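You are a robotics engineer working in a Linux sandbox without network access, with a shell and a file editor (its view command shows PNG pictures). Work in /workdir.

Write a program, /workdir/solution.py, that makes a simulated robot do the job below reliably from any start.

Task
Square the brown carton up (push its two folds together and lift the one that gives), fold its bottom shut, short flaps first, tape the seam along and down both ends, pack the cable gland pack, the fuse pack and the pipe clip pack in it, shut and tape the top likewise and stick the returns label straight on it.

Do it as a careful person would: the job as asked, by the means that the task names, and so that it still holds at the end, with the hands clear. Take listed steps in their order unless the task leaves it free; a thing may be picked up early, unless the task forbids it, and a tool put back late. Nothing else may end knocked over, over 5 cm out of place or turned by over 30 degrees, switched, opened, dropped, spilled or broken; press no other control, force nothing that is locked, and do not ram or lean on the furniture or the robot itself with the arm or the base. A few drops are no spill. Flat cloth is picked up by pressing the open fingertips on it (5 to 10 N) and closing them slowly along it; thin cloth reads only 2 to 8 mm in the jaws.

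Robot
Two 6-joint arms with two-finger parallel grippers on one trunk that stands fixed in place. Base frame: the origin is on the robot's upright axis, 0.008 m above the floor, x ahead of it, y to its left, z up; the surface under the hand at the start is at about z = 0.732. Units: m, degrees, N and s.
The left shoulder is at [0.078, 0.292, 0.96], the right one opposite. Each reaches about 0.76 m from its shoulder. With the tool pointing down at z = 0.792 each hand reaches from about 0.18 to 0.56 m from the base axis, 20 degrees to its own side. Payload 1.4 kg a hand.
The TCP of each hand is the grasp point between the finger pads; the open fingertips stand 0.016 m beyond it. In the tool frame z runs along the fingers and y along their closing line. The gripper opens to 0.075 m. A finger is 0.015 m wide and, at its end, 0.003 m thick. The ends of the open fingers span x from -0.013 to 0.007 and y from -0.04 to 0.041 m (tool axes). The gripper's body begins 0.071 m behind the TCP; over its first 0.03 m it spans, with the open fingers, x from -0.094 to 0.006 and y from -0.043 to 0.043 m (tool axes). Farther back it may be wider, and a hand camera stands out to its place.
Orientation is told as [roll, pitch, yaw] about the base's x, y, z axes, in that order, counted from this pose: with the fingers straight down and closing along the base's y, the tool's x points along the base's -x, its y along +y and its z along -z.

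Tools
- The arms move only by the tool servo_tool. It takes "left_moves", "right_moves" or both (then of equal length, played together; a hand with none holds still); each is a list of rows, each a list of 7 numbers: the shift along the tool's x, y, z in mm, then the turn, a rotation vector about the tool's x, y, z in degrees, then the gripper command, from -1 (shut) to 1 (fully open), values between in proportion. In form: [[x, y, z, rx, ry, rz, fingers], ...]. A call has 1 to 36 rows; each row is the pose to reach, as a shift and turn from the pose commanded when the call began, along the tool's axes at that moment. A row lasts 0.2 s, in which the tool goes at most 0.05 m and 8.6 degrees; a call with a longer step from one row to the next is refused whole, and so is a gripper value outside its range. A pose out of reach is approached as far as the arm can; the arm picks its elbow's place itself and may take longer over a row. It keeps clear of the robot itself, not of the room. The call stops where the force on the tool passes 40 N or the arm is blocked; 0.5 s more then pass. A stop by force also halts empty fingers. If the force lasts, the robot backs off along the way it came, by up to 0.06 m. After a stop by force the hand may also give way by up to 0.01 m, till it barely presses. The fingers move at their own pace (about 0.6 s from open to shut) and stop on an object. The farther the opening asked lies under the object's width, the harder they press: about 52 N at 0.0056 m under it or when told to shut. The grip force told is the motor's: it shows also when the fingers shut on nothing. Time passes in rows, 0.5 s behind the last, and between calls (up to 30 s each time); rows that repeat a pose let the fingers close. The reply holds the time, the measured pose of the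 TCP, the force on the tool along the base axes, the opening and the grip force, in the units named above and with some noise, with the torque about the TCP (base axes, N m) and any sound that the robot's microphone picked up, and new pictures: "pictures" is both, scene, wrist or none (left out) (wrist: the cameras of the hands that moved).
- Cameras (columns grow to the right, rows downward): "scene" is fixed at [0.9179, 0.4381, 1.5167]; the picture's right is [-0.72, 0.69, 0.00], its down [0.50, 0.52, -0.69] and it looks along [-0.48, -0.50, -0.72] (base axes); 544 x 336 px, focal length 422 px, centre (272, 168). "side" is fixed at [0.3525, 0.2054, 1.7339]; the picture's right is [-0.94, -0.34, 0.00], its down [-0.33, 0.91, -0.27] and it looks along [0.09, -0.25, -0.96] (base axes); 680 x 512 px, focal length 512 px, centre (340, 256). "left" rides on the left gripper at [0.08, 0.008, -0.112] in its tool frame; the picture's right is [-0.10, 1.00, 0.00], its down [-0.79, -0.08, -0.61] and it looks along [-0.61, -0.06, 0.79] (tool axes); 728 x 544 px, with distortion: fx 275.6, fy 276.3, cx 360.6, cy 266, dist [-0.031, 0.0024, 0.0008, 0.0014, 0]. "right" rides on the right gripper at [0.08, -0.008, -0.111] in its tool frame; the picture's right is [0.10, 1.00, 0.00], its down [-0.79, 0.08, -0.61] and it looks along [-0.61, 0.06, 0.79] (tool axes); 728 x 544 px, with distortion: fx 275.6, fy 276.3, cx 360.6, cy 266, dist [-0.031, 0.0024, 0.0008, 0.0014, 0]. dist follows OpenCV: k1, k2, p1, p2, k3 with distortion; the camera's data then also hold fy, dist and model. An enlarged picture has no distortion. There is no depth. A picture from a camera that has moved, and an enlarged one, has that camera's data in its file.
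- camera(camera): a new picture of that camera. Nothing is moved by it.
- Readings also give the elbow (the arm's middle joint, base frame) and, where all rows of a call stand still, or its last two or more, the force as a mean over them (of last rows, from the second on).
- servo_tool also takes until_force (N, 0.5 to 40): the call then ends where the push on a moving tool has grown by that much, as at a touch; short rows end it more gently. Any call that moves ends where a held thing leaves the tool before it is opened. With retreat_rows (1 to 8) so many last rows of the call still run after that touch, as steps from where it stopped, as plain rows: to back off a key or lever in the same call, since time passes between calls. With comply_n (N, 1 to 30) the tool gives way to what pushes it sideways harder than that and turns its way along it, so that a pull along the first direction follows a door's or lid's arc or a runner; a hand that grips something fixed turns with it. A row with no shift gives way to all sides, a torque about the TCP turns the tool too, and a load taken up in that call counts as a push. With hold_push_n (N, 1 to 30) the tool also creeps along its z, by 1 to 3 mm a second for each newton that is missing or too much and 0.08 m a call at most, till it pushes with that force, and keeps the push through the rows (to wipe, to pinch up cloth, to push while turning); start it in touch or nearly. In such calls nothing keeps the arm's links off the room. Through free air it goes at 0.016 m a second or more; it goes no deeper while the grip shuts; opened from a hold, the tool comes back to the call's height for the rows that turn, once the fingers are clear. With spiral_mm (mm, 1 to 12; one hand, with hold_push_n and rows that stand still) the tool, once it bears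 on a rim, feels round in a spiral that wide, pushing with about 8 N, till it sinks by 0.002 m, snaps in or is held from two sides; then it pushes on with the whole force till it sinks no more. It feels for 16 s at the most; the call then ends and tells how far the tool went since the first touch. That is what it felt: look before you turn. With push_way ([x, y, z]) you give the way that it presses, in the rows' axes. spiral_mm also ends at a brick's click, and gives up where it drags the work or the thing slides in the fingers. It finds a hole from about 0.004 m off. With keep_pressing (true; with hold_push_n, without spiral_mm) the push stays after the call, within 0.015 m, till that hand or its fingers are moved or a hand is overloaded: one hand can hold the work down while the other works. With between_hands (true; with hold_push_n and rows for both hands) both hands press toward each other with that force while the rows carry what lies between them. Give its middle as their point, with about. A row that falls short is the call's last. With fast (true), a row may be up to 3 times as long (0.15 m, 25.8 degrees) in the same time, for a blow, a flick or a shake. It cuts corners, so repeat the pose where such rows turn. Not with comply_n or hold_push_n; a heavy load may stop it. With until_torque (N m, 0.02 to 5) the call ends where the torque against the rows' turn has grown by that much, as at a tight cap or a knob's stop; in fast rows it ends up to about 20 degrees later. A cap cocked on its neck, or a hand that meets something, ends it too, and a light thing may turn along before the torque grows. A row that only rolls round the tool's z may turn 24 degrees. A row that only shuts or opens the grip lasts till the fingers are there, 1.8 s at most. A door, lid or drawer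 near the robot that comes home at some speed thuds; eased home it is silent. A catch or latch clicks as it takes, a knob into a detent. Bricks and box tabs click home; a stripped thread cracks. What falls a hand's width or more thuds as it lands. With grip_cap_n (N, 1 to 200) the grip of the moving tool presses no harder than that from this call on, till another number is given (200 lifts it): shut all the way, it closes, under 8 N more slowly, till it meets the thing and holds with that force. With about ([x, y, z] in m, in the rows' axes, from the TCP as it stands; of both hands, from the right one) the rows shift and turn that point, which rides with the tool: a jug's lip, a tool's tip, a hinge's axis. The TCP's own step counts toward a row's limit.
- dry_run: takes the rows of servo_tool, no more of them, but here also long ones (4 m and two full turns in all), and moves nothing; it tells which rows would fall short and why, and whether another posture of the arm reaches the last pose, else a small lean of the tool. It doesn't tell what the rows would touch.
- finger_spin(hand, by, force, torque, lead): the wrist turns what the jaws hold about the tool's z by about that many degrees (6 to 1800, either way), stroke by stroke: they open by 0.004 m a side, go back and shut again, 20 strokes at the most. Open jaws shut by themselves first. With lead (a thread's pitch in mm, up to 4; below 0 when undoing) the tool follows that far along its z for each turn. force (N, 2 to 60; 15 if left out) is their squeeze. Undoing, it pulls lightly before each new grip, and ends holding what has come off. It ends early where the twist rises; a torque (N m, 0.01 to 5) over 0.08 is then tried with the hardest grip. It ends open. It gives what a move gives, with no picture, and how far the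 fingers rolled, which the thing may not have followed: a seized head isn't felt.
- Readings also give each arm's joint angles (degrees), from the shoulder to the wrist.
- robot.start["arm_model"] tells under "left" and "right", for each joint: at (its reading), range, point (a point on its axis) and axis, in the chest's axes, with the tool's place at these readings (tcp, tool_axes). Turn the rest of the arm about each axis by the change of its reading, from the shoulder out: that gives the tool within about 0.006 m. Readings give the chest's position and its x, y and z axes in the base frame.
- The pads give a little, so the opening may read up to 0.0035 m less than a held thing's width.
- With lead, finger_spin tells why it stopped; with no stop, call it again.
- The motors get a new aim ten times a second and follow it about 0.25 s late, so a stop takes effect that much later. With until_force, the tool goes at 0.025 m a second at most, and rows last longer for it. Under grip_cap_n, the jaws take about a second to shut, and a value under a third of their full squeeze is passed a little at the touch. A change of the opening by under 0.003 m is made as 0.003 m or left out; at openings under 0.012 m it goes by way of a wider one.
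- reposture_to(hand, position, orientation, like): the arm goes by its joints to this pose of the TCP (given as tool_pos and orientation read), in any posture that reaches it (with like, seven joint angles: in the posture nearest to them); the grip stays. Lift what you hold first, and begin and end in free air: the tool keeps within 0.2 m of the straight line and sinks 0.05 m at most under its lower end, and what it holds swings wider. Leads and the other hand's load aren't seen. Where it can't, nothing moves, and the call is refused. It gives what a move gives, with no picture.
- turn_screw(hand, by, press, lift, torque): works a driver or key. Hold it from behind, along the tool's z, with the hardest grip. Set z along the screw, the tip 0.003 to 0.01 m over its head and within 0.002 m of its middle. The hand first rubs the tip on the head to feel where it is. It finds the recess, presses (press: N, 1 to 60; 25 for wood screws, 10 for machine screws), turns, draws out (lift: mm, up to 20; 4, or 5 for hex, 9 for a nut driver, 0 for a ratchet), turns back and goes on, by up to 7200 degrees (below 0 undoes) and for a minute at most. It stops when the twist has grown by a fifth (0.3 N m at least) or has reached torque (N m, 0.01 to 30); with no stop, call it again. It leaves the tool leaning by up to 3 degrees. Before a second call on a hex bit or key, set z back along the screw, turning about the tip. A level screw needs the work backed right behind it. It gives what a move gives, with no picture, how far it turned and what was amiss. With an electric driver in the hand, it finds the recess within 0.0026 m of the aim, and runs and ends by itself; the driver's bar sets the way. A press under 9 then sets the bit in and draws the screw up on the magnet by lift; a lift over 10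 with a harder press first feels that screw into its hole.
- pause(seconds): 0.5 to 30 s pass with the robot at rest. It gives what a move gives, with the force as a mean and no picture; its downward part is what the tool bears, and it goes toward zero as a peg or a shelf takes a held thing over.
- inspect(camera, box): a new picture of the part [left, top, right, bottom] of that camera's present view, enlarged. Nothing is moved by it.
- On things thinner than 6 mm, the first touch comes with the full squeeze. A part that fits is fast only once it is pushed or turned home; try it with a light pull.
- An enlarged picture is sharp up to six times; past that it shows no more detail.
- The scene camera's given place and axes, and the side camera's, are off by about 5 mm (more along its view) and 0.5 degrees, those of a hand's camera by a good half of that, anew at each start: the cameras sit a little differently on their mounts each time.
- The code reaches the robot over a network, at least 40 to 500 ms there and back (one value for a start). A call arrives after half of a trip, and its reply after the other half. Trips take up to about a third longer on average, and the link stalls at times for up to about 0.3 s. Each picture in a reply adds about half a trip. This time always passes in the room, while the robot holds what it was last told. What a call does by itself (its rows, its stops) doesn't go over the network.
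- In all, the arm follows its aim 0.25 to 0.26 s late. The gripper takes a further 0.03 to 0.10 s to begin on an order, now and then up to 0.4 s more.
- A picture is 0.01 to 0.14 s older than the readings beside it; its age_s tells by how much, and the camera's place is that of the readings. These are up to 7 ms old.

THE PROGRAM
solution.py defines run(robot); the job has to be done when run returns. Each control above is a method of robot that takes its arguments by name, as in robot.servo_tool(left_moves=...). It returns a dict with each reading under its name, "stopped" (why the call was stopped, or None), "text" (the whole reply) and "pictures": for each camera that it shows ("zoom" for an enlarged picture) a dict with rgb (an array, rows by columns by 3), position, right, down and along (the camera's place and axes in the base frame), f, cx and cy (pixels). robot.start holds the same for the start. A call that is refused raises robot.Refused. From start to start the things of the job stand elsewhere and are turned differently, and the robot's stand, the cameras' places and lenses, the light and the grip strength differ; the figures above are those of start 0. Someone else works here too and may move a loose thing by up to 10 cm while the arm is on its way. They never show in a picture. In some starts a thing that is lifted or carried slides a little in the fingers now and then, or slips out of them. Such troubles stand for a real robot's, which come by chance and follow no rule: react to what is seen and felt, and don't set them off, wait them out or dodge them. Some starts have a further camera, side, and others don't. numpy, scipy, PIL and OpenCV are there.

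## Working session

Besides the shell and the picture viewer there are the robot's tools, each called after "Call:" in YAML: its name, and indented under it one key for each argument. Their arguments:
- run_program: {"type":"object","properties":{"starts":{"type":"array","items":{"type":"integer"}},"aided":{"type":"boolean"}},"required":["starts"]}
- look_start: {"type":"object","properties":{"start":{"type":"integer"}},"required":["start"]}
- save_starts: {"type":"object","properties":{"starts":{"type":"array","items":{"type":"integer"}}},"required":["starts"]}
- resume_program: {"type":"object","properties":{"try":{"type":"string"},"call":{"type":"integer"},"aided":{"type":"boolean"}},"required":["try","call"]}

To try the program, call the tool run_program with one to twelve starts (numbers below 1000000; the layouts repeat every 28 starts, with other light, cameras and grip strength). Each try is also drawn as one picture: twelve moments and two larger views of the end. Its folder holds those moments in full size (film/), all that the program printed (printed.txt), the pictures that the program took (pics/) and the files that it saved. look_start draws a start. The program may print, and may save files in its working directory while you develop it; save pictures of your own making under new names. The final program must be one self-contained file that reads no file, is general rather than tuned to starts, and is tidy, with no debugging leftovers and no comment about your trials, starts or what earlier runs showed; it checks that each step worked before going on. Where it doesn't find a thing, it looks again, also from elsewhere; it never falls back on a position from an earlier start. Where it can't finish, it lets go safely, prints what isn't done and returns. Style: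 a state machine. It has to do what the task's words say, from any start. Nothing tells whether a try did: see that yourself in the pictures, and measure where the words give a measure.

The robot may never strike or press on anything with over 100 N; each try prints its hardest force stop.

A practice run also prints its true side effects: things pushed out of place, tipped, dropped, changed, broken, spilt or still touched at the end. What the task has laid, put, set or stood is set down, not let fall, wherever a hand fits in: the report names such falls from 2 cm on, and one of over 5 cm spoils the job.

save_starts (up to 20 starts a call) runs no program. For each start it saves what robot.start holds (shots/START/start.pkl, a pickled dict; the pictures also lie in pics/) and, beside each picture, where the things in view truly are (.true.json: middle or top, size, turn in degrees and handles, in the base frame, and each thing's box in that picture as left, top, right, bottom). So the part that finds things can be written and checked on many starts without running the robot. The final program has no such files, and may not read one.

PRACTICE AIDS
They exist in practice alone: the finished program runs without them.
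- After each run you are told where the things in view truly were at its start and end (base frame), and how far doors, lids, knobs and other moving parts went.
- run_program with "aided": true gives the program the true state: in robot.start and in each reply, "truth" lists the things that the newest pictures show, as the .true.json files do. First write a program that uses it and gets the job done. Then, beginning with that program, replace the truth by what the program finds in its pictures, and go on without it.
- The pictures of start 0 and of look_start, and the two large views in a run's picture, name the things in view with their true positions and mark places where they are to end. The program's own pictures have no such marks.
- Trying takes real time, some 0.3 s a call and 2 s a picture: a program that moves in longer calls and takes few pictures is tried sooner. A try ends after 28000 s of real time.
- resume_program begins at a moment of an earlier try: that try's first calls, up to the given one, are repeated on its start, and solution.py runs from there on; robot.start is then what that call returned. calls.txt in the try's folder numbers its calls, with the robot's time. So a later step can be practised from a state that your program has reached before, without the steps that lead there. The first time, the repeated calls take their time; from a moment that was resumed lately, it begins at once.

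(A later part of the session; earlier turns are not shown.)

Call:
run_program:
  starts: [82,83,84,85,88,89,91,92,93,94]
  aided: true

```text
start 82: the program ran to its end; ended at 1348 s after 788 calls; force stops 0; side effects: none; picture: runs/134_start82/film.png
truly, at the start (base frame, m): brown carton middle [0.381, -0.164, 0.743], turned -8.0 degrees; cable gland pack middle [0.314, 0.105, 0.762], turned -75.0 degrees; brown carton inside top [0.374, -0.208, 0.82], turned -8.0 degrees; fuse pack middle [0.479, 0.254, 0.752], turned 36.0 degrees; pipe clip pack middle [0.45, 0.106, 0.761], turned 132.0 degrees; returns label middle [0.563, 0.1, 0.817], turned -89.0 degrees; brown carton left bottom flap middle [0.334, -0.243, 0.75], turned to 0.0 degrees (shut 90.0, open 0.0); brown carton left wall middle [0.346, -0.159, 0.75], turned to 2.0 degrees (shut 90.0, open 0.0); brown carton front bottom flap middle [0.368, -0.252, 0.743], turned to 0.0 degrees (shut 90.0, open 0.0); brown carton left top flap middle [0.358, -0.075, 0.75], turned to 0.0 degrees (shut 90.0, open 0.0); brown carton front top flap middle [0.393, -0.076, 0.743], turned to 0.0 degrees (shut 90.0, open 0.0); brown carton back bottom flap middle [0.516, -0.274, 0.753], turned to 0.0 degrees (shut 90.0, open 0.0); brown carton back wall middle [0.529, -0.186, 0.753], turned to 178.0 degrees (shut 90.0, open 0.0); brown carton back top flap middle [0.542, -0.098, 0.753], turned to 0.0 degrees (shut 90.0, open 0.0); brown carton right top flap middle [0.576, -0.107, 0.746], turned to -0.0 degrees (shut 90.0, open 0.0); leaflet middle [0.756, -0.252, 0.874], turned -89.0 degrees
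truly, at the end (base frame, m): brown carton middle [0.486, -0.04, 0.794], turned -43.0 degrees; cable gland pack middle [0.496, -0.095, 0.769], turned -46.0 degrees; brown carton inside top [0.433, -0.096, 0.749], turned -43.0 degrees; fuse pack middle [0.473, -0.131, 0.798], turned -44.0 degrees; pipe clip pack middle [0.454, -0.157, 0.768], turned 137.0 degrees; returns label middle [0.462, -0.077, 0.847], turned -134.0 degrees; brown carton back top flap middle [0.411, -0.128, 0.845], turned to 90.2 degrees (shut 90.0, open 0.0); brown carton back wall middle [0.385, -0.156, 0.794], turned to 92.2 degrees (shut 90.0, open 0.0); brown carton right top flap middle [0.488, -0.15, 0.841], turned to 90.0 degrees (shut 90.0, open 0.0); brown carton left top flap middle [0.382, -0.047, 0.841], turned to 90.0 degrees (shut 90.0, open 0.0); brown carton front top flap middle [0.46, -0.068, 0.845], turned to 90.3 degrees (shut 90.0, open 0.0); brown carton right wall middle [0.517, -0.175, 0.794], turned to 87.8 degrees (shut 90.0, open 0.0); brown carton back bottom flap middle [0.411, -0.128, 0.743], turned to 90.0 degrees (shut 90.0, open 0.0); brown carton left wall middle [0.354, -0.022, 0.794], turned to 87.8 degrees (shut 90.0, open 0.0); brown carton left bottom flap middle [0.382, -0.047, 0.747], turned to 89.7 degrees (shut 90.0, open 0.0); brown carton front bottom flap middle [0.46, -0.068, 0.743], turned to 90.0 degrees (shut 90.0, open 0.0)
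truly, parts that move: brown carton left bottom flap turns from 90 (shut) to 0 (open) degrees: 0 at the start, 0 to 114 on the way, 89.7 at the end; brown carton left wall turns from 90 (shut) to 0 (open) degrees: 2 at the start, 2 to 135 on the way, 87.8 at the end; brown carton front bottom flap turns from 90 (shut) to 0 (open) degrees: 0 at the start, -4.5 to 90.3 on the way, 90 at the end; brown carton left top flap turns from 90 (shut) to 0 (open) degrees: 0 at the start, 0 to 112.6 on the way, 90 at the end; brown carton front top flap turns from 90 (shut) to 0 (open) degrees: 0 at the start, -8.6 to 90.3 on the way, 90.3 at the end; brown carton back bottom flap turns from 90 (shut) to 0 (open) degrees: 0 at the start, -11.9 to 90.3 on the way, 90 at the end; brown carton back wall turns from 90 (shut) to 0 (open) degrees: 178 at the start, 45 to 178 on the way, 92.2 at the end; brown carton back top flap turns from 90 (shut) to 0 (open) degrees: 0 at the start, -0.5 to 90.3 on the way, 90.2 at the end

start 83: the program ran to its end; ended at 698 s after 454 calls; force stops 0; side effects: none; picture: runs/134_start83/film.png
truly, at the start (base frame, m): brown carton middle [0.493, -0.226, 0.733], turned -95.0 degrees; cable gland pack middle [0.484, 0.003, 0.751], turned -179.0 degrees; brown carton inside top [0.449, -0.222, 0.81], turned -95.0 degrees; fuse pack middle [0.647, 0.027, 0.741], turned 58.0 degrees; pipe clip pack middle [0.672, 0.164, 0.75], turned 104.0 degrees; returns label middle [0.731, -0.032, 0.806], turned -106.0 degrees; brown carton left bottom flap middle [0.412, -0.183, 0.74], turned to 0.0 degrees (shut 90.0, open 0.0); brown carton front bottom flap middle [0.405, -0.218, 0.733], turned to 0.0 degrees (shut 90.0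, open 0.0); brown carton back bottom flap middle [0.391, -0.367, 0.742], turned to 0.0 degrees (shut 90.0, open 0.0); brown carton left wall middle [0.497, -0.191, 0.74], turned to 2.0 degrees (shut 90.0, open 0.0); brown carton back wall middle [0.479, -0.375, 0.742], turned to 178.0 degrees (shut 90.0, open 0.0); brown carton right wall middle [0.476, -0.411, 0.736], turned to 2.0 degrees (shut 90.0, open 0.0); brown carton left top flap middle [0.581, -0.199, 0.74], turned to 0.0 degrees (shut 90.0, open 0.0); brown carton front top flap middle [0.582, -0.235, 0.733], turned to 0.0 degrees (shut 90.0, open 0.0); brown carton back top flap middle [0.568, -0.384, 0.742], turned to 0.0 degrees (shut 90.0, open 0.0)
truly, at the end (base frame, m): brown carton middle [0.394, -0.151, 0.858], turned -34.0 degrees; cable gland pack middle [0.561, 0.279, 0.751], turned -134.0 degrees; brown carton inside top [0.436, -0.087, 0.902], turned -34.0 degrees; fuse pack middle [0.647, 0.027, 0.741], turned 58.0 degrees; pipe clip pack middle [0.672, 0.164, 0.75], turned 104.0 degrees; returns label middle [0.731, -0.032, 0.806], turned -106.0 degrees; brown carton right wall middle [0.53, -0.149, 0.858], turned to 89.8 degrees (shut 90.0, open 0.0); brown carton right bottom flap middle [0.498, -0.128, 0.907], turned to 87.0 degrees (shut 90.0, open 0.0); brown carton front bottom flap middle [0.41, -0.126, 0.932], turned to 51.8 degrees (shut 90.0, open 0.0); brown carton right top flap middle [0.529, -0.149, 0.773], turned to 0.0 degrees (shut 90.0, open 0.0); brown carton back bottom flap middle [0.463, -0.047, 0.933], turned to 49.3 degrees (shut 90.0, open 0.0); blue tape gun middle [0.552, -0.394, 0.76], turned 151.0 degrees; brown carton back wall middle [0.479, -0.023, 0.858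], turned to 90.2 degrees (shut 90.0, open 0.0); brown carton front top flap middle [0.394, -0.15, 0.769], turned to 1.1 degrees (shut 90.0, open 0.0); brown carton left bottom flap middle [0.375, -0.046, 0.906], turned to 87.2 degrees (shut 90.0, open 0.0); brown carton back top flap middle [0.479, -0.023, 0.769], turned to 0.1 degrees (shut 90.0, open 0.0)
truly, parts that move: brown carton left bottom flap turns from 90 (shut) to 0 (open) degrees: 0 at the start, 0 to 114.4 on the way, 87.2 at the end; brown carton front bottom flap turns from 90 (shut) to 0 (open) degrees: 0 at the start, 0 to 90.3 on the way, 51.8 at the end; brown carton back bottom flap turns from 90 (shut) to 0 (open) degrees: 0 at the start, -7.5 to 90.3 on the way, 49.3 at the end; brown carton left wall turns from 90 (shut) to 0 (open) degrees: 2 at the start, 2 to 135 on the way, 89.8 at the end; brown carton back wall turns from 90 (shut) to 0 (open) degrees: 178 at the start, 45 to 178 on the way, 90.2 at the end; brown carton right wall turns from 90 (shut) to 0 (open) degrees: 2 at the start, 2 to 135 on the way, 89.8 at the end; brown carton left top flap turns from 90 (shut) to 0 (open) degrees: 0 at the start, 0 to 0 on the way, -0 at the end; brown carton front top flap turns from 90 (shut) to 0 (open) degrees: 0 at the start, -5.6 to 2.6 on the way, 1.1 at the end

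start 84: the program ran to its end; ended at 975 s after 704 calls; force stops 0; side effects: none; picture: runs/134_start84/film.png
truly, at the start (base frame, m): brown carton middle [0.435, -0.124, 0.737], turned -12.0 degrees; cable gland pack middle [0.339, 0.168, 0.755], turned -89.0 degrees; brown carton inside top [0.426, -0.168, 0.813], turned -12.0 degrees; fuse pack middle [0.453, 0.214, 0.745], turned -22.0 degrees; pipe clip pack middle [0.441, 0.32, 0.754], turned 171.0 degrees; returns label middle [0.566, 0.17, 0.81], turned -117.0 degrees; brown carton left bottom flap middle [0.383, -0.2, 0.743], turned to 0.0 degrees (shut 90.0, open 0.0); brown carton left wall middle [0.401, -0.117, 0.743], turned to 2.0 degrees (shut 90.0, open 0.0); brown carton front bottom flap middle [0.417, -0.211, 0.737], turned to 0.0 degrees (shut 90.0, open 0.0); brown carton left top flap middle [0.418, -0.034, 0.743], turned to 0.0 degrees (shut 90.0, open 0.0); label feeder middle [0.589, 0.158, 0.772], turned -117.0 degrees; brown carton front top flap middle [0.453, -0.037, 0.737], turned to 0.0 degrees (shut 90.0, open 0.0); brown carton back bottom flap middle [0.564, -0.241, 0.746], turned to 0.0 degrees (shut 90.0, open 0.0); brown carton back wall middle [0.582, -0.154, 0.746], turned to 178.0 degrees (shut 90.0, open 0.0); brown carton back top flap middle [0.6, -0.067, 0.746], turned to 0.0 degrees (shut 90.0, open 0.0)
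truly, at the end (base frame, m): brown carton middle [0.496, -0.038, 0.787], turned -44.0 degrees; cable gland pack middle [0.499, -0.099, 0.762], turned -50.0 degrees; brown carton inside top [0.442, -0.093, 0.743], turned -44.0 degrees; fuse pack middle [0.481, -0.13, 0.792], turned -45.0 degrees; pipe clip pack middle [0.45, -0.143, 0.761], turned 135.0 degrees; returns label middle [0.469, -0.075, 0.84], turned -134.0 degrees; brown carton back top flap middle [0.419, -0.124, 0.838], turned to 90.2 degrees (shut 90.0, open 0.0); brown carton back wall middle [0.392, -0.152, 0.787], turned to 92.0 degrees (shut 90.0, open 0.0); brown carton right top flap middle [0.496, -0.147, 0.834], turned to 90.0 degrees (shut 90.0, open 0.0); brown carton left top flap middle [0.392, -0.043, 0.834], turned to 90.0 degrees (shut 90.0, open 0.0); brown carton front top flap middle [0.469, -0.065, 0.838], turned to 90.3 degrees (shut 90.0, open 0.0); brown carton right wall middle [0.524, -0.173, 0.787], turned to 88.0 degrees (shut 90.0, open 0.0); brown carton back bottom flap middle [0.419, -0.124, 0.737], turned to 90.0 degrees (shut 90.0, open 0.0); brown carton left wall middle [0.363, -0.017, 0.787], turned to 88.0 degrees (shut 90.0, open 0.0); blue tape gun middle [0.504, -0.49, 0.764], turned 8.0 degrees; brown carton left bottom flap middle [0.392, -0.043, 0.74], turned to 89.7 degrees (shut 90.0, open 0.0)
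truly, parts that move: brown carton left bottom flap turns from 90 (shut) to 0 (open) degrees: 0 at the start, 0 to 117.5 on the way, 89.7 at the end; brown carton left wall turns from 90 (shut) to 0 (open) degrees: 2 at the start, 2 to 135 on the way, 88 at the end; brown carton front bottom flap turns from 90 (shut) to 0 (open) degrees: 0 at the start, -2.4 to 90.3 on the way, 90 at the end; brown carton left top flap turns from 90 (shut) to 0 (open) degrees: 0 at the start, 0 to 118.2 on the way, 90 at the end; brown carton front top flap turns from 90 (shut) to 0 (open) degrees: 0 at the start, -7.5 to 90.3 on the way, 90.3 at the end; brown carton back bottom flap turns from 90 (shut) to 0 (open) degrees: 0 at the start, -7.9 to 90.3 on the way, 90 at the end; brown carton back wall turns from 90 (shut) to 0 (open) degrees: 178 at the start, 45 to 178 on the way, 92 at the end; brown carton back top flap turns from 90 (shut) to 0 (open) degrees: 0 at the start, -0.1 to 90.3 on the way, 90.2 at the end

start 85: the program ran to its end; ended at 1360 s after 876 calls; force stops 0; side effects: none; picture: runs/134_start85/film.png
truly, at the start (base frame, m): brown carton middle [0.42, -0.215, 0.752], turned -111.0 degrees; cable gland pack middle [0.51, -0.009, 0.77], turned 166.0 degrees; brown carton inside top [0.379, -0.198, 0.828], turned -111.0 degrees; fuse pack middle [0.67, -0.187, 0.76], turned -44.0 degrees; pipe clip pack middle [0.605, 0.134, 0.769], turned -127.0 degrees; returns label middle [0.684, -0.005, 0.825], turned -121.0 degrees; brown carton front bottom flap middle [0.337, -0.182, 0.752], turned to 0.0 degrees (shut 90.0, open 0.0); brown carton left bottom flap middle [0.354, -0.151, 0.758], turned to 0.0 degrees (shut 90.0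, open 0.0); brown carton back bottom flap middle [0.283, -0.322, 0.761], turned to 0.0 degrees (shut 90.0, open 0.0); brown carton left wall middle [0.433, -0.182, 0.758], turned to 2.0 degrees (shut 90.0, open 0.0); brown carton back wall middle [0.366, -0.354, 0.761], turned to 178.0 degrees (shut 90.0, open 0.0); brown carton front top flap middle [0.503, -0.247, 0.752], turned to 0.0 degrees (shut 90.0, open 0.0); brown carton left top flap middle [0.512, -0.213, 0.758], turned to 0.0 degrees (shut 90.0, open 0.0); brown carton back top flap middle [0.448, -0.387, 0.761], turned to 0.0 degrees (shut 90.0, open 0.0); blue tape gun middle [0.245, -0.59, 0.779], turned -33.0 degrees; leaflet middle [0.697, -0.413, 0.882], turned -133.0 degrees
truly, at the end (base frame, m): brown carton middle [0.518, -0.087, 0.802], turned -41.0 degrees; cable gland pack middle [0.539, -0.149, 0.777], turned 134.0 degrees; brown carton inside top [0.468, -0.145, 0.758], turned -41.0 degrees; fuse pack middle [0.513, -0.183, 0.806], turned -42.0 degrees; pipe clip pack middle [0.486, -0.2, 0.776], turned 137.0 degrees; returns label middle [0.489, -0.123, 0.855], turned -131.0 degrees; brown carton back top flap middle [0.447, -0.177, 0.853], turned to 90.2 degrees (shut 90.0, open 0.0); brown carton back wall middle [0.422, -0.206, 0.802], turned to 91.9 degrees (shut 90.0, open 0.0); brown carton left top flap middle [0.415, -0.098, 0.849], turned to 89.9 degrees (shut 90.0, open 0.0); brown carton right top flap middle [0.525, -0.195, 0.849], turned to 89.9 degrees (shut 90.0, open 0.0); brown carton front top flap middle [0.493, -0.116, 0.853], turned to 90.3 degrees (shut 90.0, open 0.0); brown carton left wall middle [0.385, -0.074, 0.802], turned to 88.1 degrees (shut 90.0,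 open 0.0); brown carton back bottom flap middle [0.447, -0.177, 0.752], turned to 90.0 degrees (shut 90.0, open 0.0); brown carton right wall middle [0.555, -0.219, 0.802], turned to 88.1 degrees (shut 90.0, open 0.0); brown carton left bottom flap middle [0.415, -0.098, 0.755], turned to 89.7 degrees (shut 90.0, open 0.0); brown carton front bottom flap middle [0.493, -0.116, 0.752], turned to 90.0 degrees (shut 90.0, open 0.0)
truly, parts that move: brown carton front bottom flap turns from 90 (shut) to 0 (open) degrees: 0 at the start, -2.7 to 90.3 on the way, 90 at the end; brown carton left bottom flap turns from 90 (shut) to 0 (open) degrees: 0 at the start, 0 to 111.4 on the way, 89.7 at the end; brown carton back bottom flap turns from 90 (shut) to 0 (open) degrees: 0 at the start, -6.5 to 90.3 on the way, 90 at the end; brown carton left wall turns from 90 (shut) to 0 (open) degrees: 2 at the start, 2 to 135 on the way, 88.1 at the end; brown carton back wall turns from 90 (shut) to 0 (open) degrees: 178 at the start, 45 to 178 on the way, 91.9 at the end; brown carton front top flap turns from 90 (shut) to 0 (open) degrees: 0 at the start, -7.9 to 90.3 on the way, 90.3 at the end; brown carton left top flap turns from 90 (shut) to 0 (open) degrees: 0 at the start, 0 to 111 on the way, 89.9 at the end; brown carton back top flap turns from 90 (shut) to 0 (open) degrees: 0 at the start, 0 to 90.3 on the way, 90.2 at the end

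start 88: the program ran to its end; ended at 1165 s after 809 calls; force stops 1, the hardest at 40 N; side effects: none; picture: runs/134_start88/film.png
truly, at the start (base frame, m): brown carton middle [0.506, -0.135, 0.74], turned -99.0 degrees; cable gland pack middle [0.426, 0.119, 0.759], turned -104.0 degrees; brown carton inside top [0.462, -0.129, 0.817], turned -99.0 degrees; fuse pack middle [0.558, 0.279, 0.749], turned 93.0 degrees; pipe clip pack middle [0.435, 0.22, 0.758], turned 162.0 degrees; returns label middle [0.623, 0.134, 0.814], turned -97.0 degrees; brown carton front bottom flap middle [0.418, -0.122, 0.74], turned to 0.0 degrees (shut 90.0, open 0.0); brown carton back bottom flap middle [0.395, -0.27, 0.75], turned to 0.0 degrees (shut 90.0, open 0.0); brown carton left bottom flap middle [0.427, -0.088, 0.747], turned to 0.0 degrees (shut 90.0, open 0.0); brown carton back wall middle [0.483, -0.284, 0.75], turned to 178.0 degrees (shut 90.0, open 0.0); brown carton left wall middle [0.511, -0.101, 0.747], turned to 2.0 degrees (shut 90.0, open 0.0); brown carton front top flap middle [0.594, -0.149, 0.74], turned to 0.0 degrees (shut 90.0, open 0.0); brown carton back top flap middle [0.571, -0.297, 0.75], turned to 0.0 degrees (shut 90.0, open 0.0); brown carton left top flap middle [0.595, -0.113, 0.747], turned to 0.0 degrees (shut 90.0, open 0.0); blue tape gun middle [0.493, -0.521, 0.768], turned 1.0 degrees
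truly, at the end (base frame, m): brown carton middle [0.495, -0.035, 0.791], turned -43.0 degrees; cable gland pack middle [0.502, -0.092, 0.766], turned -43.0 degrees; brown carton inside top [0.443, -0.091, 0.746], turned -43.0 degrees; fuse pack middle [0.481, -0.128, 0.795], turned 137.0 degrees; pipe clip pack middle [0.455, -0.144, 0.765], turned 137.0 degrees; returns label middle [0.467, -0.068, 0.844], turned -133.0 degrees; brown carton back top flap middle [0.421, -0.124, 0.842], turned to 90.2 degrees (shut 90.0, open 0.0); brown carton back wall middle [0.395, -0.152, 0.791], turned to 92.1 degrees (shut 90.0, open 0.0); brown carton right top flap middle [0.499, -0.144, 0.838], turned to 90.0 degrees (shut 90.0, open 0.0); brown carton left top flap middle [0.392, -0.043, 0.838], turned to 90.0 degrees (shut 90.0, open 0.0); brown carton front top flap middle [0.469, -0.063, 0.842], turned to 90.3 degrees (shut 90.0, open 0.0); brown carton right wall middle [0.528, -0.169, 0.791], turned to 87.9 degrees (shut 90.0, open 0.0); brown carton back bottom flap middle [0.421, -0.124, 0.74], turned to 90.0 degrees (shut 90.0, open 0.0); brown carton left wall middle [0.363, -0.018, 0.791], turned to 87.9 degrees (shut 90.0, open 0.0); brown carton left bottom flap middle [0.392, -0.043, 0.744], turned to 89.7 degrees (shut 90.0, open 0.0); brown carton front bottom flap middle [0.469, -0.063, 0.74], turned to 90.0 degrees (shut 90.0, open 0.0)
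truly, parts that move: brown carton front bottom flap turns from 90 (shut) to 0 (open) degrees: 0 at the start, 0 to 90.3 on the way, 90 at the end; brown carton back bottom flap turns from 90 (shut) to 0 (open) degrees: 0 at the start, -8.4 to 90.3 on the way, 90 at the end; brown carton left bottom flap turns from 90 (shut) to 0 (open) degrees: 0 at the start, 0 to 114.5 on the way, 89.7 at the end; brown carton back wall turns from 90 (shut) to 0 (open) degrees: 178 at the start, 45 to 178 on the way, 92.1 at the end; brown carton left wall turns from 90 (shut) to 0 (open) degrees: 2 at the start, 2 to 135 on the way, 87.9 at the end; brown carton front top flap turns from 90 (shut) to 0 (open) degrees: 0 at the start, -8.2 to 90.3 on the way, 90.3 at the end; brown carton back top flap turns from 90 (shut) to 0 (open) degrees: 0 at the start, -1.4 to 90.3 on the way, 90.2 at the end; brown carton left top flap turns from 90 (shut) to 0 (open) degrees: 0 at the start, 0 to 118.3 on the way, 90 at the end

start 89: the program ran to its end; ended at 1090 s after 712 calls; force stops 0; side effects: none; picture: runs/134_start89/film.png
truly, at the start (base frame, m): brown carton middle [0.491, -0.109, 0.747], turned -91.0 degrees; cable gland pack middle [0.472, 0.134, 0.765], turned -115.0 degrees; brown carton inside top [0.446, -0.108, 0.823], turned -91.0 degrees; fuse pack middle [0.538, 0.29, 0.755], turned -139.0 degrees; pipe clip pack middle [0.41, 0.298, 0.764], turned 146.0 degrees; returns label middle [0.645, 0.103, 0.82], turned -100.0 degrees; brown carton left bottom flap middle [0.406, -0.072, 0.753], turned to 0.0 degrees (shut 90.0, open 0.0); brown carton front bottom flap middle [0.402, -0.107, 0.747], turned to 0.0 degrees (shut 90.0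, open 0.0); brown carton back bottom flap middle [0.399, -0.257, 0.756], turned to 0.0 degrees (shut 90.0, open 0.0); brown carton left wall middle [0.491, -0.074, 0.753], turned to 2.0 degrees (shut 90.0, open 0.0); brown carton right bottom flap middle [0.402, -0.292, 0.749], turned to -0.0 degrees (shut 90.0, open 0.0); brown carton back wall middle [0.488, -0.259, 0.756], turned to 178.0 degrees (shut 90.0, open 0.0); brown carton right wall middle [0.487, -0.294, 0.749], turned to 2.0 degrees (shut 90.0, open 0.0); brown carton left top flap middle [0.576, -0.075, 0.753], turned to 0.0 degrees (shut 90.0, open 0.0); brown carton front top flap middle [0.579, -0.11, 0.747], turned to 0.0 degrees (shut 90.0, open 0.0); brown carton back top flap middle [0.577, -0.26, 0.756], turned to 0.0 degrees (shut 90.0, open 0.0)
truly, at the end (base frame, m): brown carton middle [0.497, -0.025, 0.797], turned -42.0 degrees; cable gland pack middle [0.504, -0.081, 0.772], turned -45.0 degrees; brown carton inside top [0.446, -0.081, 0.753], turned -42.0 degrees; fuse pack middle [0.489, -0.116, 0.801], turned 136.0 degrees; pipe clip pack middle [0.46, -0.136, 0.771], turned 138.0 degrees; returns label middle [0.476, -0.062, 0.85], turned -132.0 degrees; brown carton back top flap middle [0.423, -0.113, 0.848], turned to 90.2 degrees (shut 90.0, open 0.0); brown carton back wall middle [0.398, -0.142, 0.797], turned to 92.1 degrees (shut 90.0, open 0.0); brown carton right top flap middle [0.501, -0.134, 0.844], turned to 90.0 degrees (shut 90.0, open 0.0); brown carton left top flap middle [0.394, -0.032, 0.844], turned to 90.0 degrees (shut 90.0, open 0.0); brown carton front top flap middle [0.472, -0.053, 0.848], turned to 90.3 degrees (shut 90.0, open 0.0); brown carton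 right wall middle [0.53, -0.159, 0.797], turned to 87.9 degrees (shut 90.0, open 0.0); brown carton back bottom flap middle [0.423, -0.113, 0.747], turned to 90.0 degrees (shut 90.0, open 0.0); brown carton left wall middle [0.365, -0.008, 0.797], turned to 87.9 degrees (shut 90.0, open 0.0); brown carton left bottom flap middle [0.394, -0.032, 0.75], turned to 89.7 degrees (shut 90.0, open 0.0); brown carton front bottom flap middle [0.472, -0.053, 0.747], turned to 90.0 degrees (shut 90.0, open 0.0)
truly, parts that move: brown carton left bottom flap turns from 90 (shut) to 0 (open) degrees: 0 at the start, 0 to 114.5 on the way, 89.7 at the end; brown carton front bottom flap turns from 90 (shut) to 0 (open) degrees: 0 at the start, -2.7 to 90.3 on the way, 90 at the end; brown carton back bottom flap turns from 90 (shut) to 0 (open) degrees: 0 at the start, -7.7 to 90.3 on the way, 90 at the end; brown carton left wall turns from 90 (shut) to 0 (open) degrees: 2 at the start, 2 to 135 on the way, 87.9 at the end; brown carton right bottom flap turns from 90 (shut) to 0 (open) degrees: -0 at the start, -0 to 117.4 on the way, 89.7 at the end; brown carton back wall turns from 90 (shut) to 0 (open) degrees: 178 at the start, 45 to 178 on the way, 92.1 at the end; brown carton right wall turns from 90 (shut) to 0 (open) degrees: 2 at the start, 2 to 135 on the way, 87.9 at the end; brown carton left top flap turns from 90 (shut) to 0 (open) degrees: 0 at the start, 0 to 114.4 on the way, 90 at the end

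start 91: the program ran to its end; ended at 104 s after 80 calls; force stops 0; side effects: none; picture: runs/134_start91/film.png
truly, at the start (base frame, m): brown carton middle [0.401, -0.127, 0.744], turned -62.0 degrees; cable gland pack middle [0.374, 0.167, 0.762], turned 176.0 degrees; brown carton inside top [0.362, -0.148, 0.82], turned -62.0 degrees; fuse pack middle [0.369, 0.064, 0.752], turned -73.0 degrees; pipe clip pack middle [0.408, 0.316, 0.761], turned -126.0 degrees; returns label middle [0.578, 0.112, 0.817], turned -60.0 degrees; brown carton left bottom flap middle [0.31, -0.136, 0.75], turned to 0.0 degrees (shut 90.0, open 0.0); brown carton front bottom flap middle [0.323, -0.169, 0.744], turned to 0.0 degrees (shut 90.0, open 0.0); brown carton left wall middle [0.385, -0.096, 0.75], turned to 2.0 degrees (shut 90.0, open 0.0); brown carton left top flap middle [0.459, -0.056, 0.75], turned to 0.0 degrees (shut 90.0, open 0.0); brown carton front top flap middle [0.48, -0.085, 0.744], turned to 0.0 degrees (shut 90.0, open 0.0); brown carton back bottom flap middle [0.395, -0.301, 0.753], turned to 0.0 degrees (shut 90.0, open 0.0); brown carton back wall middle [0.473, -0.259, 0.753], turned to 178.0 degrees (shut 90.0, open 0.0); brown carton back top flap middle [0.551, -0.216, 0.753], turned to 0.0 degrees (shut 90.0, open 0.0); label feeder middle [0.6, 0.125, 0.779], turned -60.0 degrees
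truly, at the end (base frame, m): brown carton middle [0.401, -0.127, 0.744], turned -62.0 degrees; cable gland pack middle [0.374, 0.167, 0.762], turned 176.0 degrees; brown carton inside top [0.362, -0.148, 0.82], turned -62.0 degrees; fuse pack middle [0.369, 0.064, 0.752], turned -73.0 degrees; pipe clip pack middle [0.408, 0.316, 0.761], turned -126.0 degrees; returns label middle [0.578, 0.112, 0.817], turned -60.0 degrees; brown carton left wall middle [0.385, -0.096, 0.75], turned to 2.0 degrees (shut 90.0, open 0.0); brown carton left bottom flap middle [0.31, -0.136, 0.75], turned to 0.0 degrees (shut 90.0, open 0.0); brown carton left top flap middle [0.459, -0.056, 0.75], turned to 0.0 degrees (shut 90.0, open 0.0); brown carton front bottom flap middle [0.323, -0.169, 0.744], turned to 0.0 degrees (shut 90.0, open 0.0); brown carton front top flap middle [0.48, -0.085, 0.744], turned to 0.0 degrees (shut 90.0, open 0.0); brown carton back bottom flap middle [0.395, -0.301, 0.753], turned to 0.0 degrees (shut 90.0, open 0.0); brown carton back wall middle [0.473, -0.259, 0.753], turned to 178.0 degrees (shut 90.0, open 0.0); label feeder middle [0.6, 0.125, 0.779], turned -60.0 degrees; brown carton back top flap middle [0.551, -0.216, 0.753], turned to 0.0 degrees (shut 90.0, open 0.0)
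truly, parts that move: brown carton left bottom flap turns from 90 (shut) to 0 (open) degrees: 0 at the start, 0 to 0 on the way, 0 at the end; brown carton front bottom flap turns from 90 (shut) to 0 (open) degrees: 0 at the start, 0 to 0 on the way, 0 at the end; brown carton left wall turns from 90 (shut) to 0 (open) degrees: 2 at the start, 2 to 2 on the way, 2 at the end; brown carton left top flap turns from 90 (shut) to 0 (open) degrees: 0 at the start, 0 to 0 on the way, 0 at the end; brown carton front top flap turns from 90 (shut) to 0 (open) degrees: 0 at the start, 0 to 0 on the way, 0 at the end; brown carton back bottom flap turns from 90 (shut) to 0 (open) degrees: 0 at the start, 0 to 0 on the way, 0 at the end; brown carton back wall turns from 90 (shut) to 0 (open) degrees: 178 at the start, 178 to 178 on the way, 178 at the end; brown carton back top flap turns from 90 (shut) to 0 (open) degrees: 0 at the start, 0 to 0 on the way, 0 at the end

start 92: the program ran to its end; ended at 1120 s after 718 calls; force stops 0; side effects: none; picture: runs/134_start92/film.png
truly, at the start (base frame, m): brown carton middle [0.355, 0.005, 0.739], turned -73.0 degrees; cable gland pack middle [0.27, 0.205, 0.757], turned -87.0 degrees; brown carton inside top [0.313, -0.009, 0.816], turned -73.0 degrees; fuse pack middle [0.366, 0.348, 0.747], turned 54.0 degrees; pipe clip pack middle [0.441, 0.25, 0.756], turned -70.0 degrees; returns label middle [0.556, 0.269, 0.813], turned -81.0 degrees; brown carton left bottom flap middle [0.264, 0.013, 0.746], turned to 0.0 degrees (shut 90.0, open 0.0); brown carton front bottom flap middle [0.27, -0.022, 0.739], turned to 0.0 degrees (shut 90.0, open 0.0); brown carton left wall middle [0.345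, 0.038, 0.746], turned to 2.0 degrees (shut 90.0, open 0.0); brown carton back bottom flap middle [0.315, -0.165, 0.748], turned to 0.0 degrees (shut 90.0, open 0.0); brown carton left top flap middle [0.426, 0.064, 0.746], turned to 0.0 degrees (shut 90.0, open 0.0); brown carton front top flap middle [0.44, 0.031, 0.739], turned to 0.0 degrees (shut 90.0, open 0.0); brown carton back wall middle [0.4, -0.138, 0.748], turned to 178.0 degrees (shut 90.0, open 0.0); brown carton right bottom flap middle [0.329, -0.197, 0.742], turned to -0.0 degrees (shut 90.0, open 0.0); brown carton right wall middle [0.41, -0.172, 0.742], turned to 2.0 degrees (shut 90.0, open 0.0); brown carton back top flap middle [0.485, -0.112, 0.748], turned to 0.0 degrees (shut 90.0, open 0.0)
truly, at the end (base frame, m): brown carton middle [0.497, -0.037, 0.79], turned -44.0 degrees; cable gland pack middle [0.508, -0.093, 0.764], turned -49.0 degrees; brown carton inside top [0.444, -0.092, 0.745], turned -44.0 degrees; fuse pack middle [0.482, -0.13, 0.794], turned -46.0 degrees; pipe clip pack middle [0.454, -0.147, 0.763], turned -43.0 degrees; returns label middle [0.473, -0.069, 0.842], turned -134.0 degrees; brown carton back top flap middle [0.42, -0.123, 0.84], turned to 90.2 degrees (shut 90.0, open 0.0); brown carton back wall middle [0.394, -0.151, 0.79], turned to 92.1 degrees (shut 90.0, open 0.0); brown carton right top flap middle [0.497, -0.146, 0.837], turned to 90.0 degrees (shut 90.0, open 0.0); brown carton left top flap middle [0.394, -0.041, 0.837], turned to 90.0 degrees (shut 90.0, open 0.0); brown carton front top flap middle [0.471, -0.064, 0.84], turned to 90.3 degrees (shut 90.0, open 0.0); brown carton right wall middle [0.525, -0.172, 0.79], turned to 87.9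 degrees (shut 90.0, open 0.0); brown carton back bottom flap middle [0.42, -0.123, 0.739], turned to 90.0 degrees (shut 90.0, open 0.0); brown carton left wall middle [0.365, -0.016, 0.79], turned to 87.9 degrees (shut 90.0, open 0.0); label feeder middle [0.582, 0.273, 0.775], turned -81.0 degrees; brown carton left bottom flap middle [0.394, -0.041, 0.743], turned to 89.7 degrees (shut 90.0, open 0.0)
truly, parts that move: brown carton left bottom flap turns from 90 (shut) to 0 (open) degrees: 0 at the start, 0 to 116.2 on the way, 89.7 at the end; brown carton front bottom flap turns from 90 (shut) to 0 (open) degrees: 0 at the start, 0 to 90.3 on the way, 90 at the end; brown carton left wall turns from 90 (shut) to 0 (open) degrees: 2 at the start, 2 to 135 on the way, 87.9 at the end; brown carton back bottom flap turns from 90 (shut) to 0 (open) degrees: 0 at the start, -8.1 to 90.3 on the way, 90 at the end; brown carton left top flap turns from 90 (shut) to 0 (open) degrees: 0 at the start, 0 to 117.9 on the way, 90 at the end; brown carton front top flap turns from 90 (shut) to 0 (open) degrees: 0 at the start, -8.2 to 90.3 on the way, 90.3 at the end; brown carton back wall turns from 90 (shut) to 0 (open) degrees: 178 at the start, 45 to 178 on the way, 92.1 at the end; brown carton right bottom flap turns from 90 (shut) to 0 (open) degrees: -0 at the start, -0 to 110.3 on the way, 89.7 at the end

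start 93: the program ran to its end; ended at 338 s after 227 calls; force stops 0; side effects: none; picture: runs/134_start93/film.png
truly, at the start (base frame, m): brown carton middle [0.472, 0.092, 0.746], turned -62.0 degrees; cable gland pack middle [0.348, 0.263, 0.764], turned 104.0 degrees; brown carton inside top [0.433, 0.071, 0.822], turned -62.0 degrees; fuse pack middle [0.453, 0.469, 0.754], turned -151.0 degrees; pipe clip pack middle [0.34, 0.417, 0.763], turned 29.0 degrees; returns label middle [0.636, 0.27, 0.819], turned -52.0 degrees; brown carton left bottom flap middle [0.381, 0.083, 0.752], turned to 0.0 degrees (shut 90.0, open 0.0); brown carton front bottom flap middle [0.394, 0.05, 0.746], turned to 0.0 degrees (shut 90.0, open 0.0); brown carton back bottom flap middle [0.466, -0.082, 0.755], turned to 0.0 degrees (shut 90.0, open 0.0); brown carton left wall middle [0.455, 0.123, 0.752], turned to 2.0 degrees (shut 90.0, open 0.0); brown carton back wall middle [0.544, -0.039, 0.755], turned to 178.0 degrees (shut 90.0, open 0.0); brown carton left top flap middle [0.53, 0.164, 0.752], turned to 0.0 degrees (shut 90.0, open 0.0); label feeder middle [0.657, 0.286, 0.781], turned -52.0 degrees; brown carton front top flap middle [0.55, 0.135, 0.746], turned to 0.0 degrees (shut 90.0, open 0.0); brown carton back top flap middle [0.622, 0.003, 0.755], turned to 0.0 degrees (shut 90.0, open 0.0)
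truly, at the end (base frame, m): brown carton middle [0.48, 0.017, 0.746], turned -75.0 degrees; cable gland pack middle [0.461, 0.34, 0.764], turned -165.0 degrees; brown carton inside top [0.437, 0.005, 0.822], turned -75.0 degrees; fuse pack middle [0.453, 0.469, 0.754], turned -151.0 degrees; pipe clip pack middle [0.34, 0.417, 0.763], turned 29.0 degrees; returns label middle [0.636, 0.27, 0.819], turned -52.0 degrees; brown carton back bottom flap middle [0.424, -0.12, 0.842], turned to 0.1 degrees (shut 90.0, open 0.0); brown carton right bottom flap middle [0.442, -0.17, 0.792], turned to -0.3 degrees (shut 90.0, open 0.0); brown carton back wall middle [0.51, -0.097, 0.842], turned to 141.9 degrees (shut 90.0, open 0.0); brown carton left bottom flap middle [0.384, 0.045, 0.795], turned to -0.0 degrees (shut 90.0, open 0.0); brown carton right wall middle [0.524, -0.148, 0.792], turned to 38.1 degrees (shut 90.0, open 0.0); brown carton left wall middle [0.467, 0.067, 0.795], turned to 38.1 degrees (shut 90.0, open 0.0); brown carton left top flap middle [0.549, 0.088, 0.795], turned to 1.2 degrees (shut 90.0, open 0.0); brown carton back top flap middle [0.596, -0.075, 0.842], turned to 0.1 degrees (shut 90.0, open 0.0); brown carton front bottom flap middle [0.394, -0.006, 0.746], turned to 1.1 degrees (shut 90.0, open 0.0); brown carton right top flap middle [0.606, -0.126, 0.792], turned to -0.3 degrees (shut 90.0, open 0.0)
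truly, parts that move: brown carton left bottom flap turns from 90 (shut) to 0 (open) degrees: 0 at the start, 0 to 0 on the way, -0 at the end; brown carton front bottom flap turns from 90 (shut) to 0 (open) degrees: 0 at the start, 0 to 1.2 on the way, 1.1 at the end; brown carton back bottom flap turns from 90 (shut) to 0 (open) degrees: 0 at the start, 0 to 0.1 on the way, 0.1 at the end; brown carton left wall turns from 90 (shut) to 0 (open) degrees: 2 at the start, 2 to 43.5 on the way, 38.1 at the end; brown carton back wall turns from 90 (shut) to 0 (open) degrees: 178 at the start, 136.5 to 178 on the way, 141.9 at the end; brown carton left top flap turns from 90 (shut) to 0 (open) degrees: 0 at the start, 0 to 1.3 on the way, 1.2 at the end; brown carton front top flap turns from 90 (shut) to 0 (open) degrees: 0 at the start, 0 to 1.7 on the way, 0.8 at the end; brown carton back top flap turns from 90 (shut) to 0 (open) degrees: 0 at the start, 0 to 0.1 on the way, 0.1 at the end

start 94: the program ran to its end; ended at 1050 s after 750 calls; force stops 0; side effects: none; picture: runs/134_start94/film.png
truly, at the start (base frame, m): brown carton middle [0.598, -0.157, 0.744], turned -86.0 degrees; cable gland pack middle [0.486, 0.054, 0.762], turned 113.0 degrees; brown carton inside top [0.553, -0.16, 0.821], turned -86.0 degrees; fuse pack middle [0.607, 0.081, 0.752], turned 115.0 degrees; pipe clip pack middle [0.553, 0.281, 0.761], turned 142.0 degrees; returns label middle [0.719, 0.063, 0.817], turned -72.0 degrees; brown carton left bottom flap middle [0.511, -0.127, 0.75], turned to 0.0 degrees (shut 90.0, open 0.0); brown carton front bottom flap middle [0.509, -0.163, 0.744], turned to 0.0 degrees (shut 90.0, open 0.0); brown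 carton back bottom flap middle [0.519, -0.312, 0.753], turned to 0.0 degrees (shut 90.0, open 0.0); brown carton left wall middle [0.595, -0.122, 0.75], turned to 2.0 degrees (shut 90.0, open 0.0); brown carton back wall middle [0.608, -0.306, 0.753], turned to 178.0 degrees (shut 90.0, open 0.0); brown carton left top flap middle [0.68, -0.116, 0.75], turned to 0.0 degrees (shut 90.0, open 0.0)
truly, at the end (base frame, m): brown carton middle [0.552, -0.022, 0.794], turned -38.0 degrees; cable gland pack middle [0.574, -0.08, 0.769], turned 138.0 degrees; brown carton inside top [0.505, -0.083, 0.75], turned -38.0 degrees; fuse pack middle [0.552, -0.119, 0.798], turned 142.0 degrees; pipe clip pack middle [0.531, -0.141, 0.768], turned 142.0 degrees; returns label middle [0.537, -0.061, 0.847], turned -126.0 degrees; brown carton back top flap middle [0.485, -0.116, 0.845], turned to 90.2 degrees (shut 90.0, open 0.0); brown carton back wall middle [0.461, -0.146, 0.794], turned to 91.9 degrees (shut 90.0, open 0.0); brown carton left top flap middle [0.45, -0.038, 0.841], turned to 90.0 degrees (shut 90.0, open 0.0); brown carton right top flap middle [0.564, -0.131, 0.841], turned to 90.0 degrees (shut 90.0, open 0.0); brown carton front top flap middle [0.529, -0.052, 0.845], turned to 90.3 degrees (shut 90.0, open 0.0); brown carton left wall middle [0.419, -0.015, 0.794], turned to 88.1 degrees (shut 90.0, open 0.0); brown carton back bottom flap middle [0.485, -0.116, 0.744], turned to 90.0 degrees (shut 90.0, open 0.0); brown carton right wall middle [0.595, -0.153, 0.794], turned to 88.1 degrees (shut 90.0, open 0.0); brown carton left bottom flap middle [0.45, -0.038, 0.748], turned to 89.7 degrees (shut 90.0, open 0.0); brown carton front bottom flap middle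 [0.529, -0.052, 0.744], turned to 90.0 degrees (shut 90.0, open 0.0)
truly, parts that move: brown carton left bottom flap turns from 90 (shut) to 0 (open) degrees: 0 at the start, 0 to 119.4 on the way, 89.7 at the end; brown carton front bottom flap turns from 90 (shut) to 0 (open) degrees: 0 at the start, 0 to 90.3 on the way, 90 at the end; brown carton back bottom flap turns from 90 (shut) to 0 (open) degrees: 0 at the start, -8.1 to 90.3 on the way, 90 at the end; brown carton left wall turns from 90 (shut) to 0 (open) degrees: 2 at the start, 2 to 135 on the way, 88.1 at the end; brown carton back wall turns from 90 (shut) to 0 (open) degrees: 178 at the start, 45 to 178 on the way, 91.9 at the end; brown carton left top flap turns from 90 (shut) to 0 (open) degrees: 0 at the start, 0 to 113.7 on the way, 90 at the end; brown carton right bottom flap turns from 90 (shut) to 0 (open) degrees: -0 at the start, -0 to 112.2 on the way, 89.7 at the end; brown carton front top flap turns from 90 (shut) to 0 (open) degrees: 0 at the start, -9.1 to 90.3 on the way, 90.3 at the end
```

```bash
cd /workdir && ./sm 134 | cut -c1-260
```

```text
82: stow_pack@479 !STOP 481 row 5 (left hand): the held thing left the tool | !SETBACK 482 an arm has met something [stow_pack, travel, go, move, play, play] | END in check_label@778 788 1449s (2 events)
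83: start_tape@273 !STOP 274 row 15 (right hand): the held thing left the tool | !SETBACK 275 an arm has met something [start_tape, travel, go, move, play, play] | take_gun@287 !reach 311 right [ -11.   77.   26.   97.   11. -105.] | !SETBACK 311 the carton ha
84: END in check_label@694 704 1188s (0 events)
85: stow_pack@466 !STOP 468 row 4 (left hand): the held thing left the tool | !SETBACK 469 an arm has met something [stow_pack, travel, go, move, play, play] | stow_pack@496 !STOP 513 row 4 (left hand): the held thing left the tool | END in check_label@866 876
88: turn_gun@137 !STOP 157 row 1 (right hand): the force on the tool passed its limit at 40 N (the readings are from after the stop) | !SETBACK 158 an arm has met something [turn_gun, put, release, grip, go, move, play, play] | turn_gun@169 !SOUND 170 [thud] |
89: END in check_label@702 712 1228s (0 events)
91: measure@6 !SETBACK 20 no free way for the left arm [measure, travel] | measure@26 !SETBACK 40 no free way for the left arm [measure, travel] | measure@46 !SETBACK 60 no free way for the left arm [measure, travel] | measure@66 !SETBACK 80 no free way for th
92: END in check_label@708 718 1317s (0 events)
93: square@67 !SETBACK 79 a finger has slipped off its fold [square, squeeze] | square@121 !SETBACK 133 a finger has slipped off its fold [square, squeeze] | arrange@143 !SETBACK 161 the carton is not to be seen [arrange, sight, seek] | arrange@164 !SETBACK 18
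94: stow_pack@393 !STOP 410 row 4 (left hand): the held thing left the tool | END in check_label@740 750 1272s (1 events)
```

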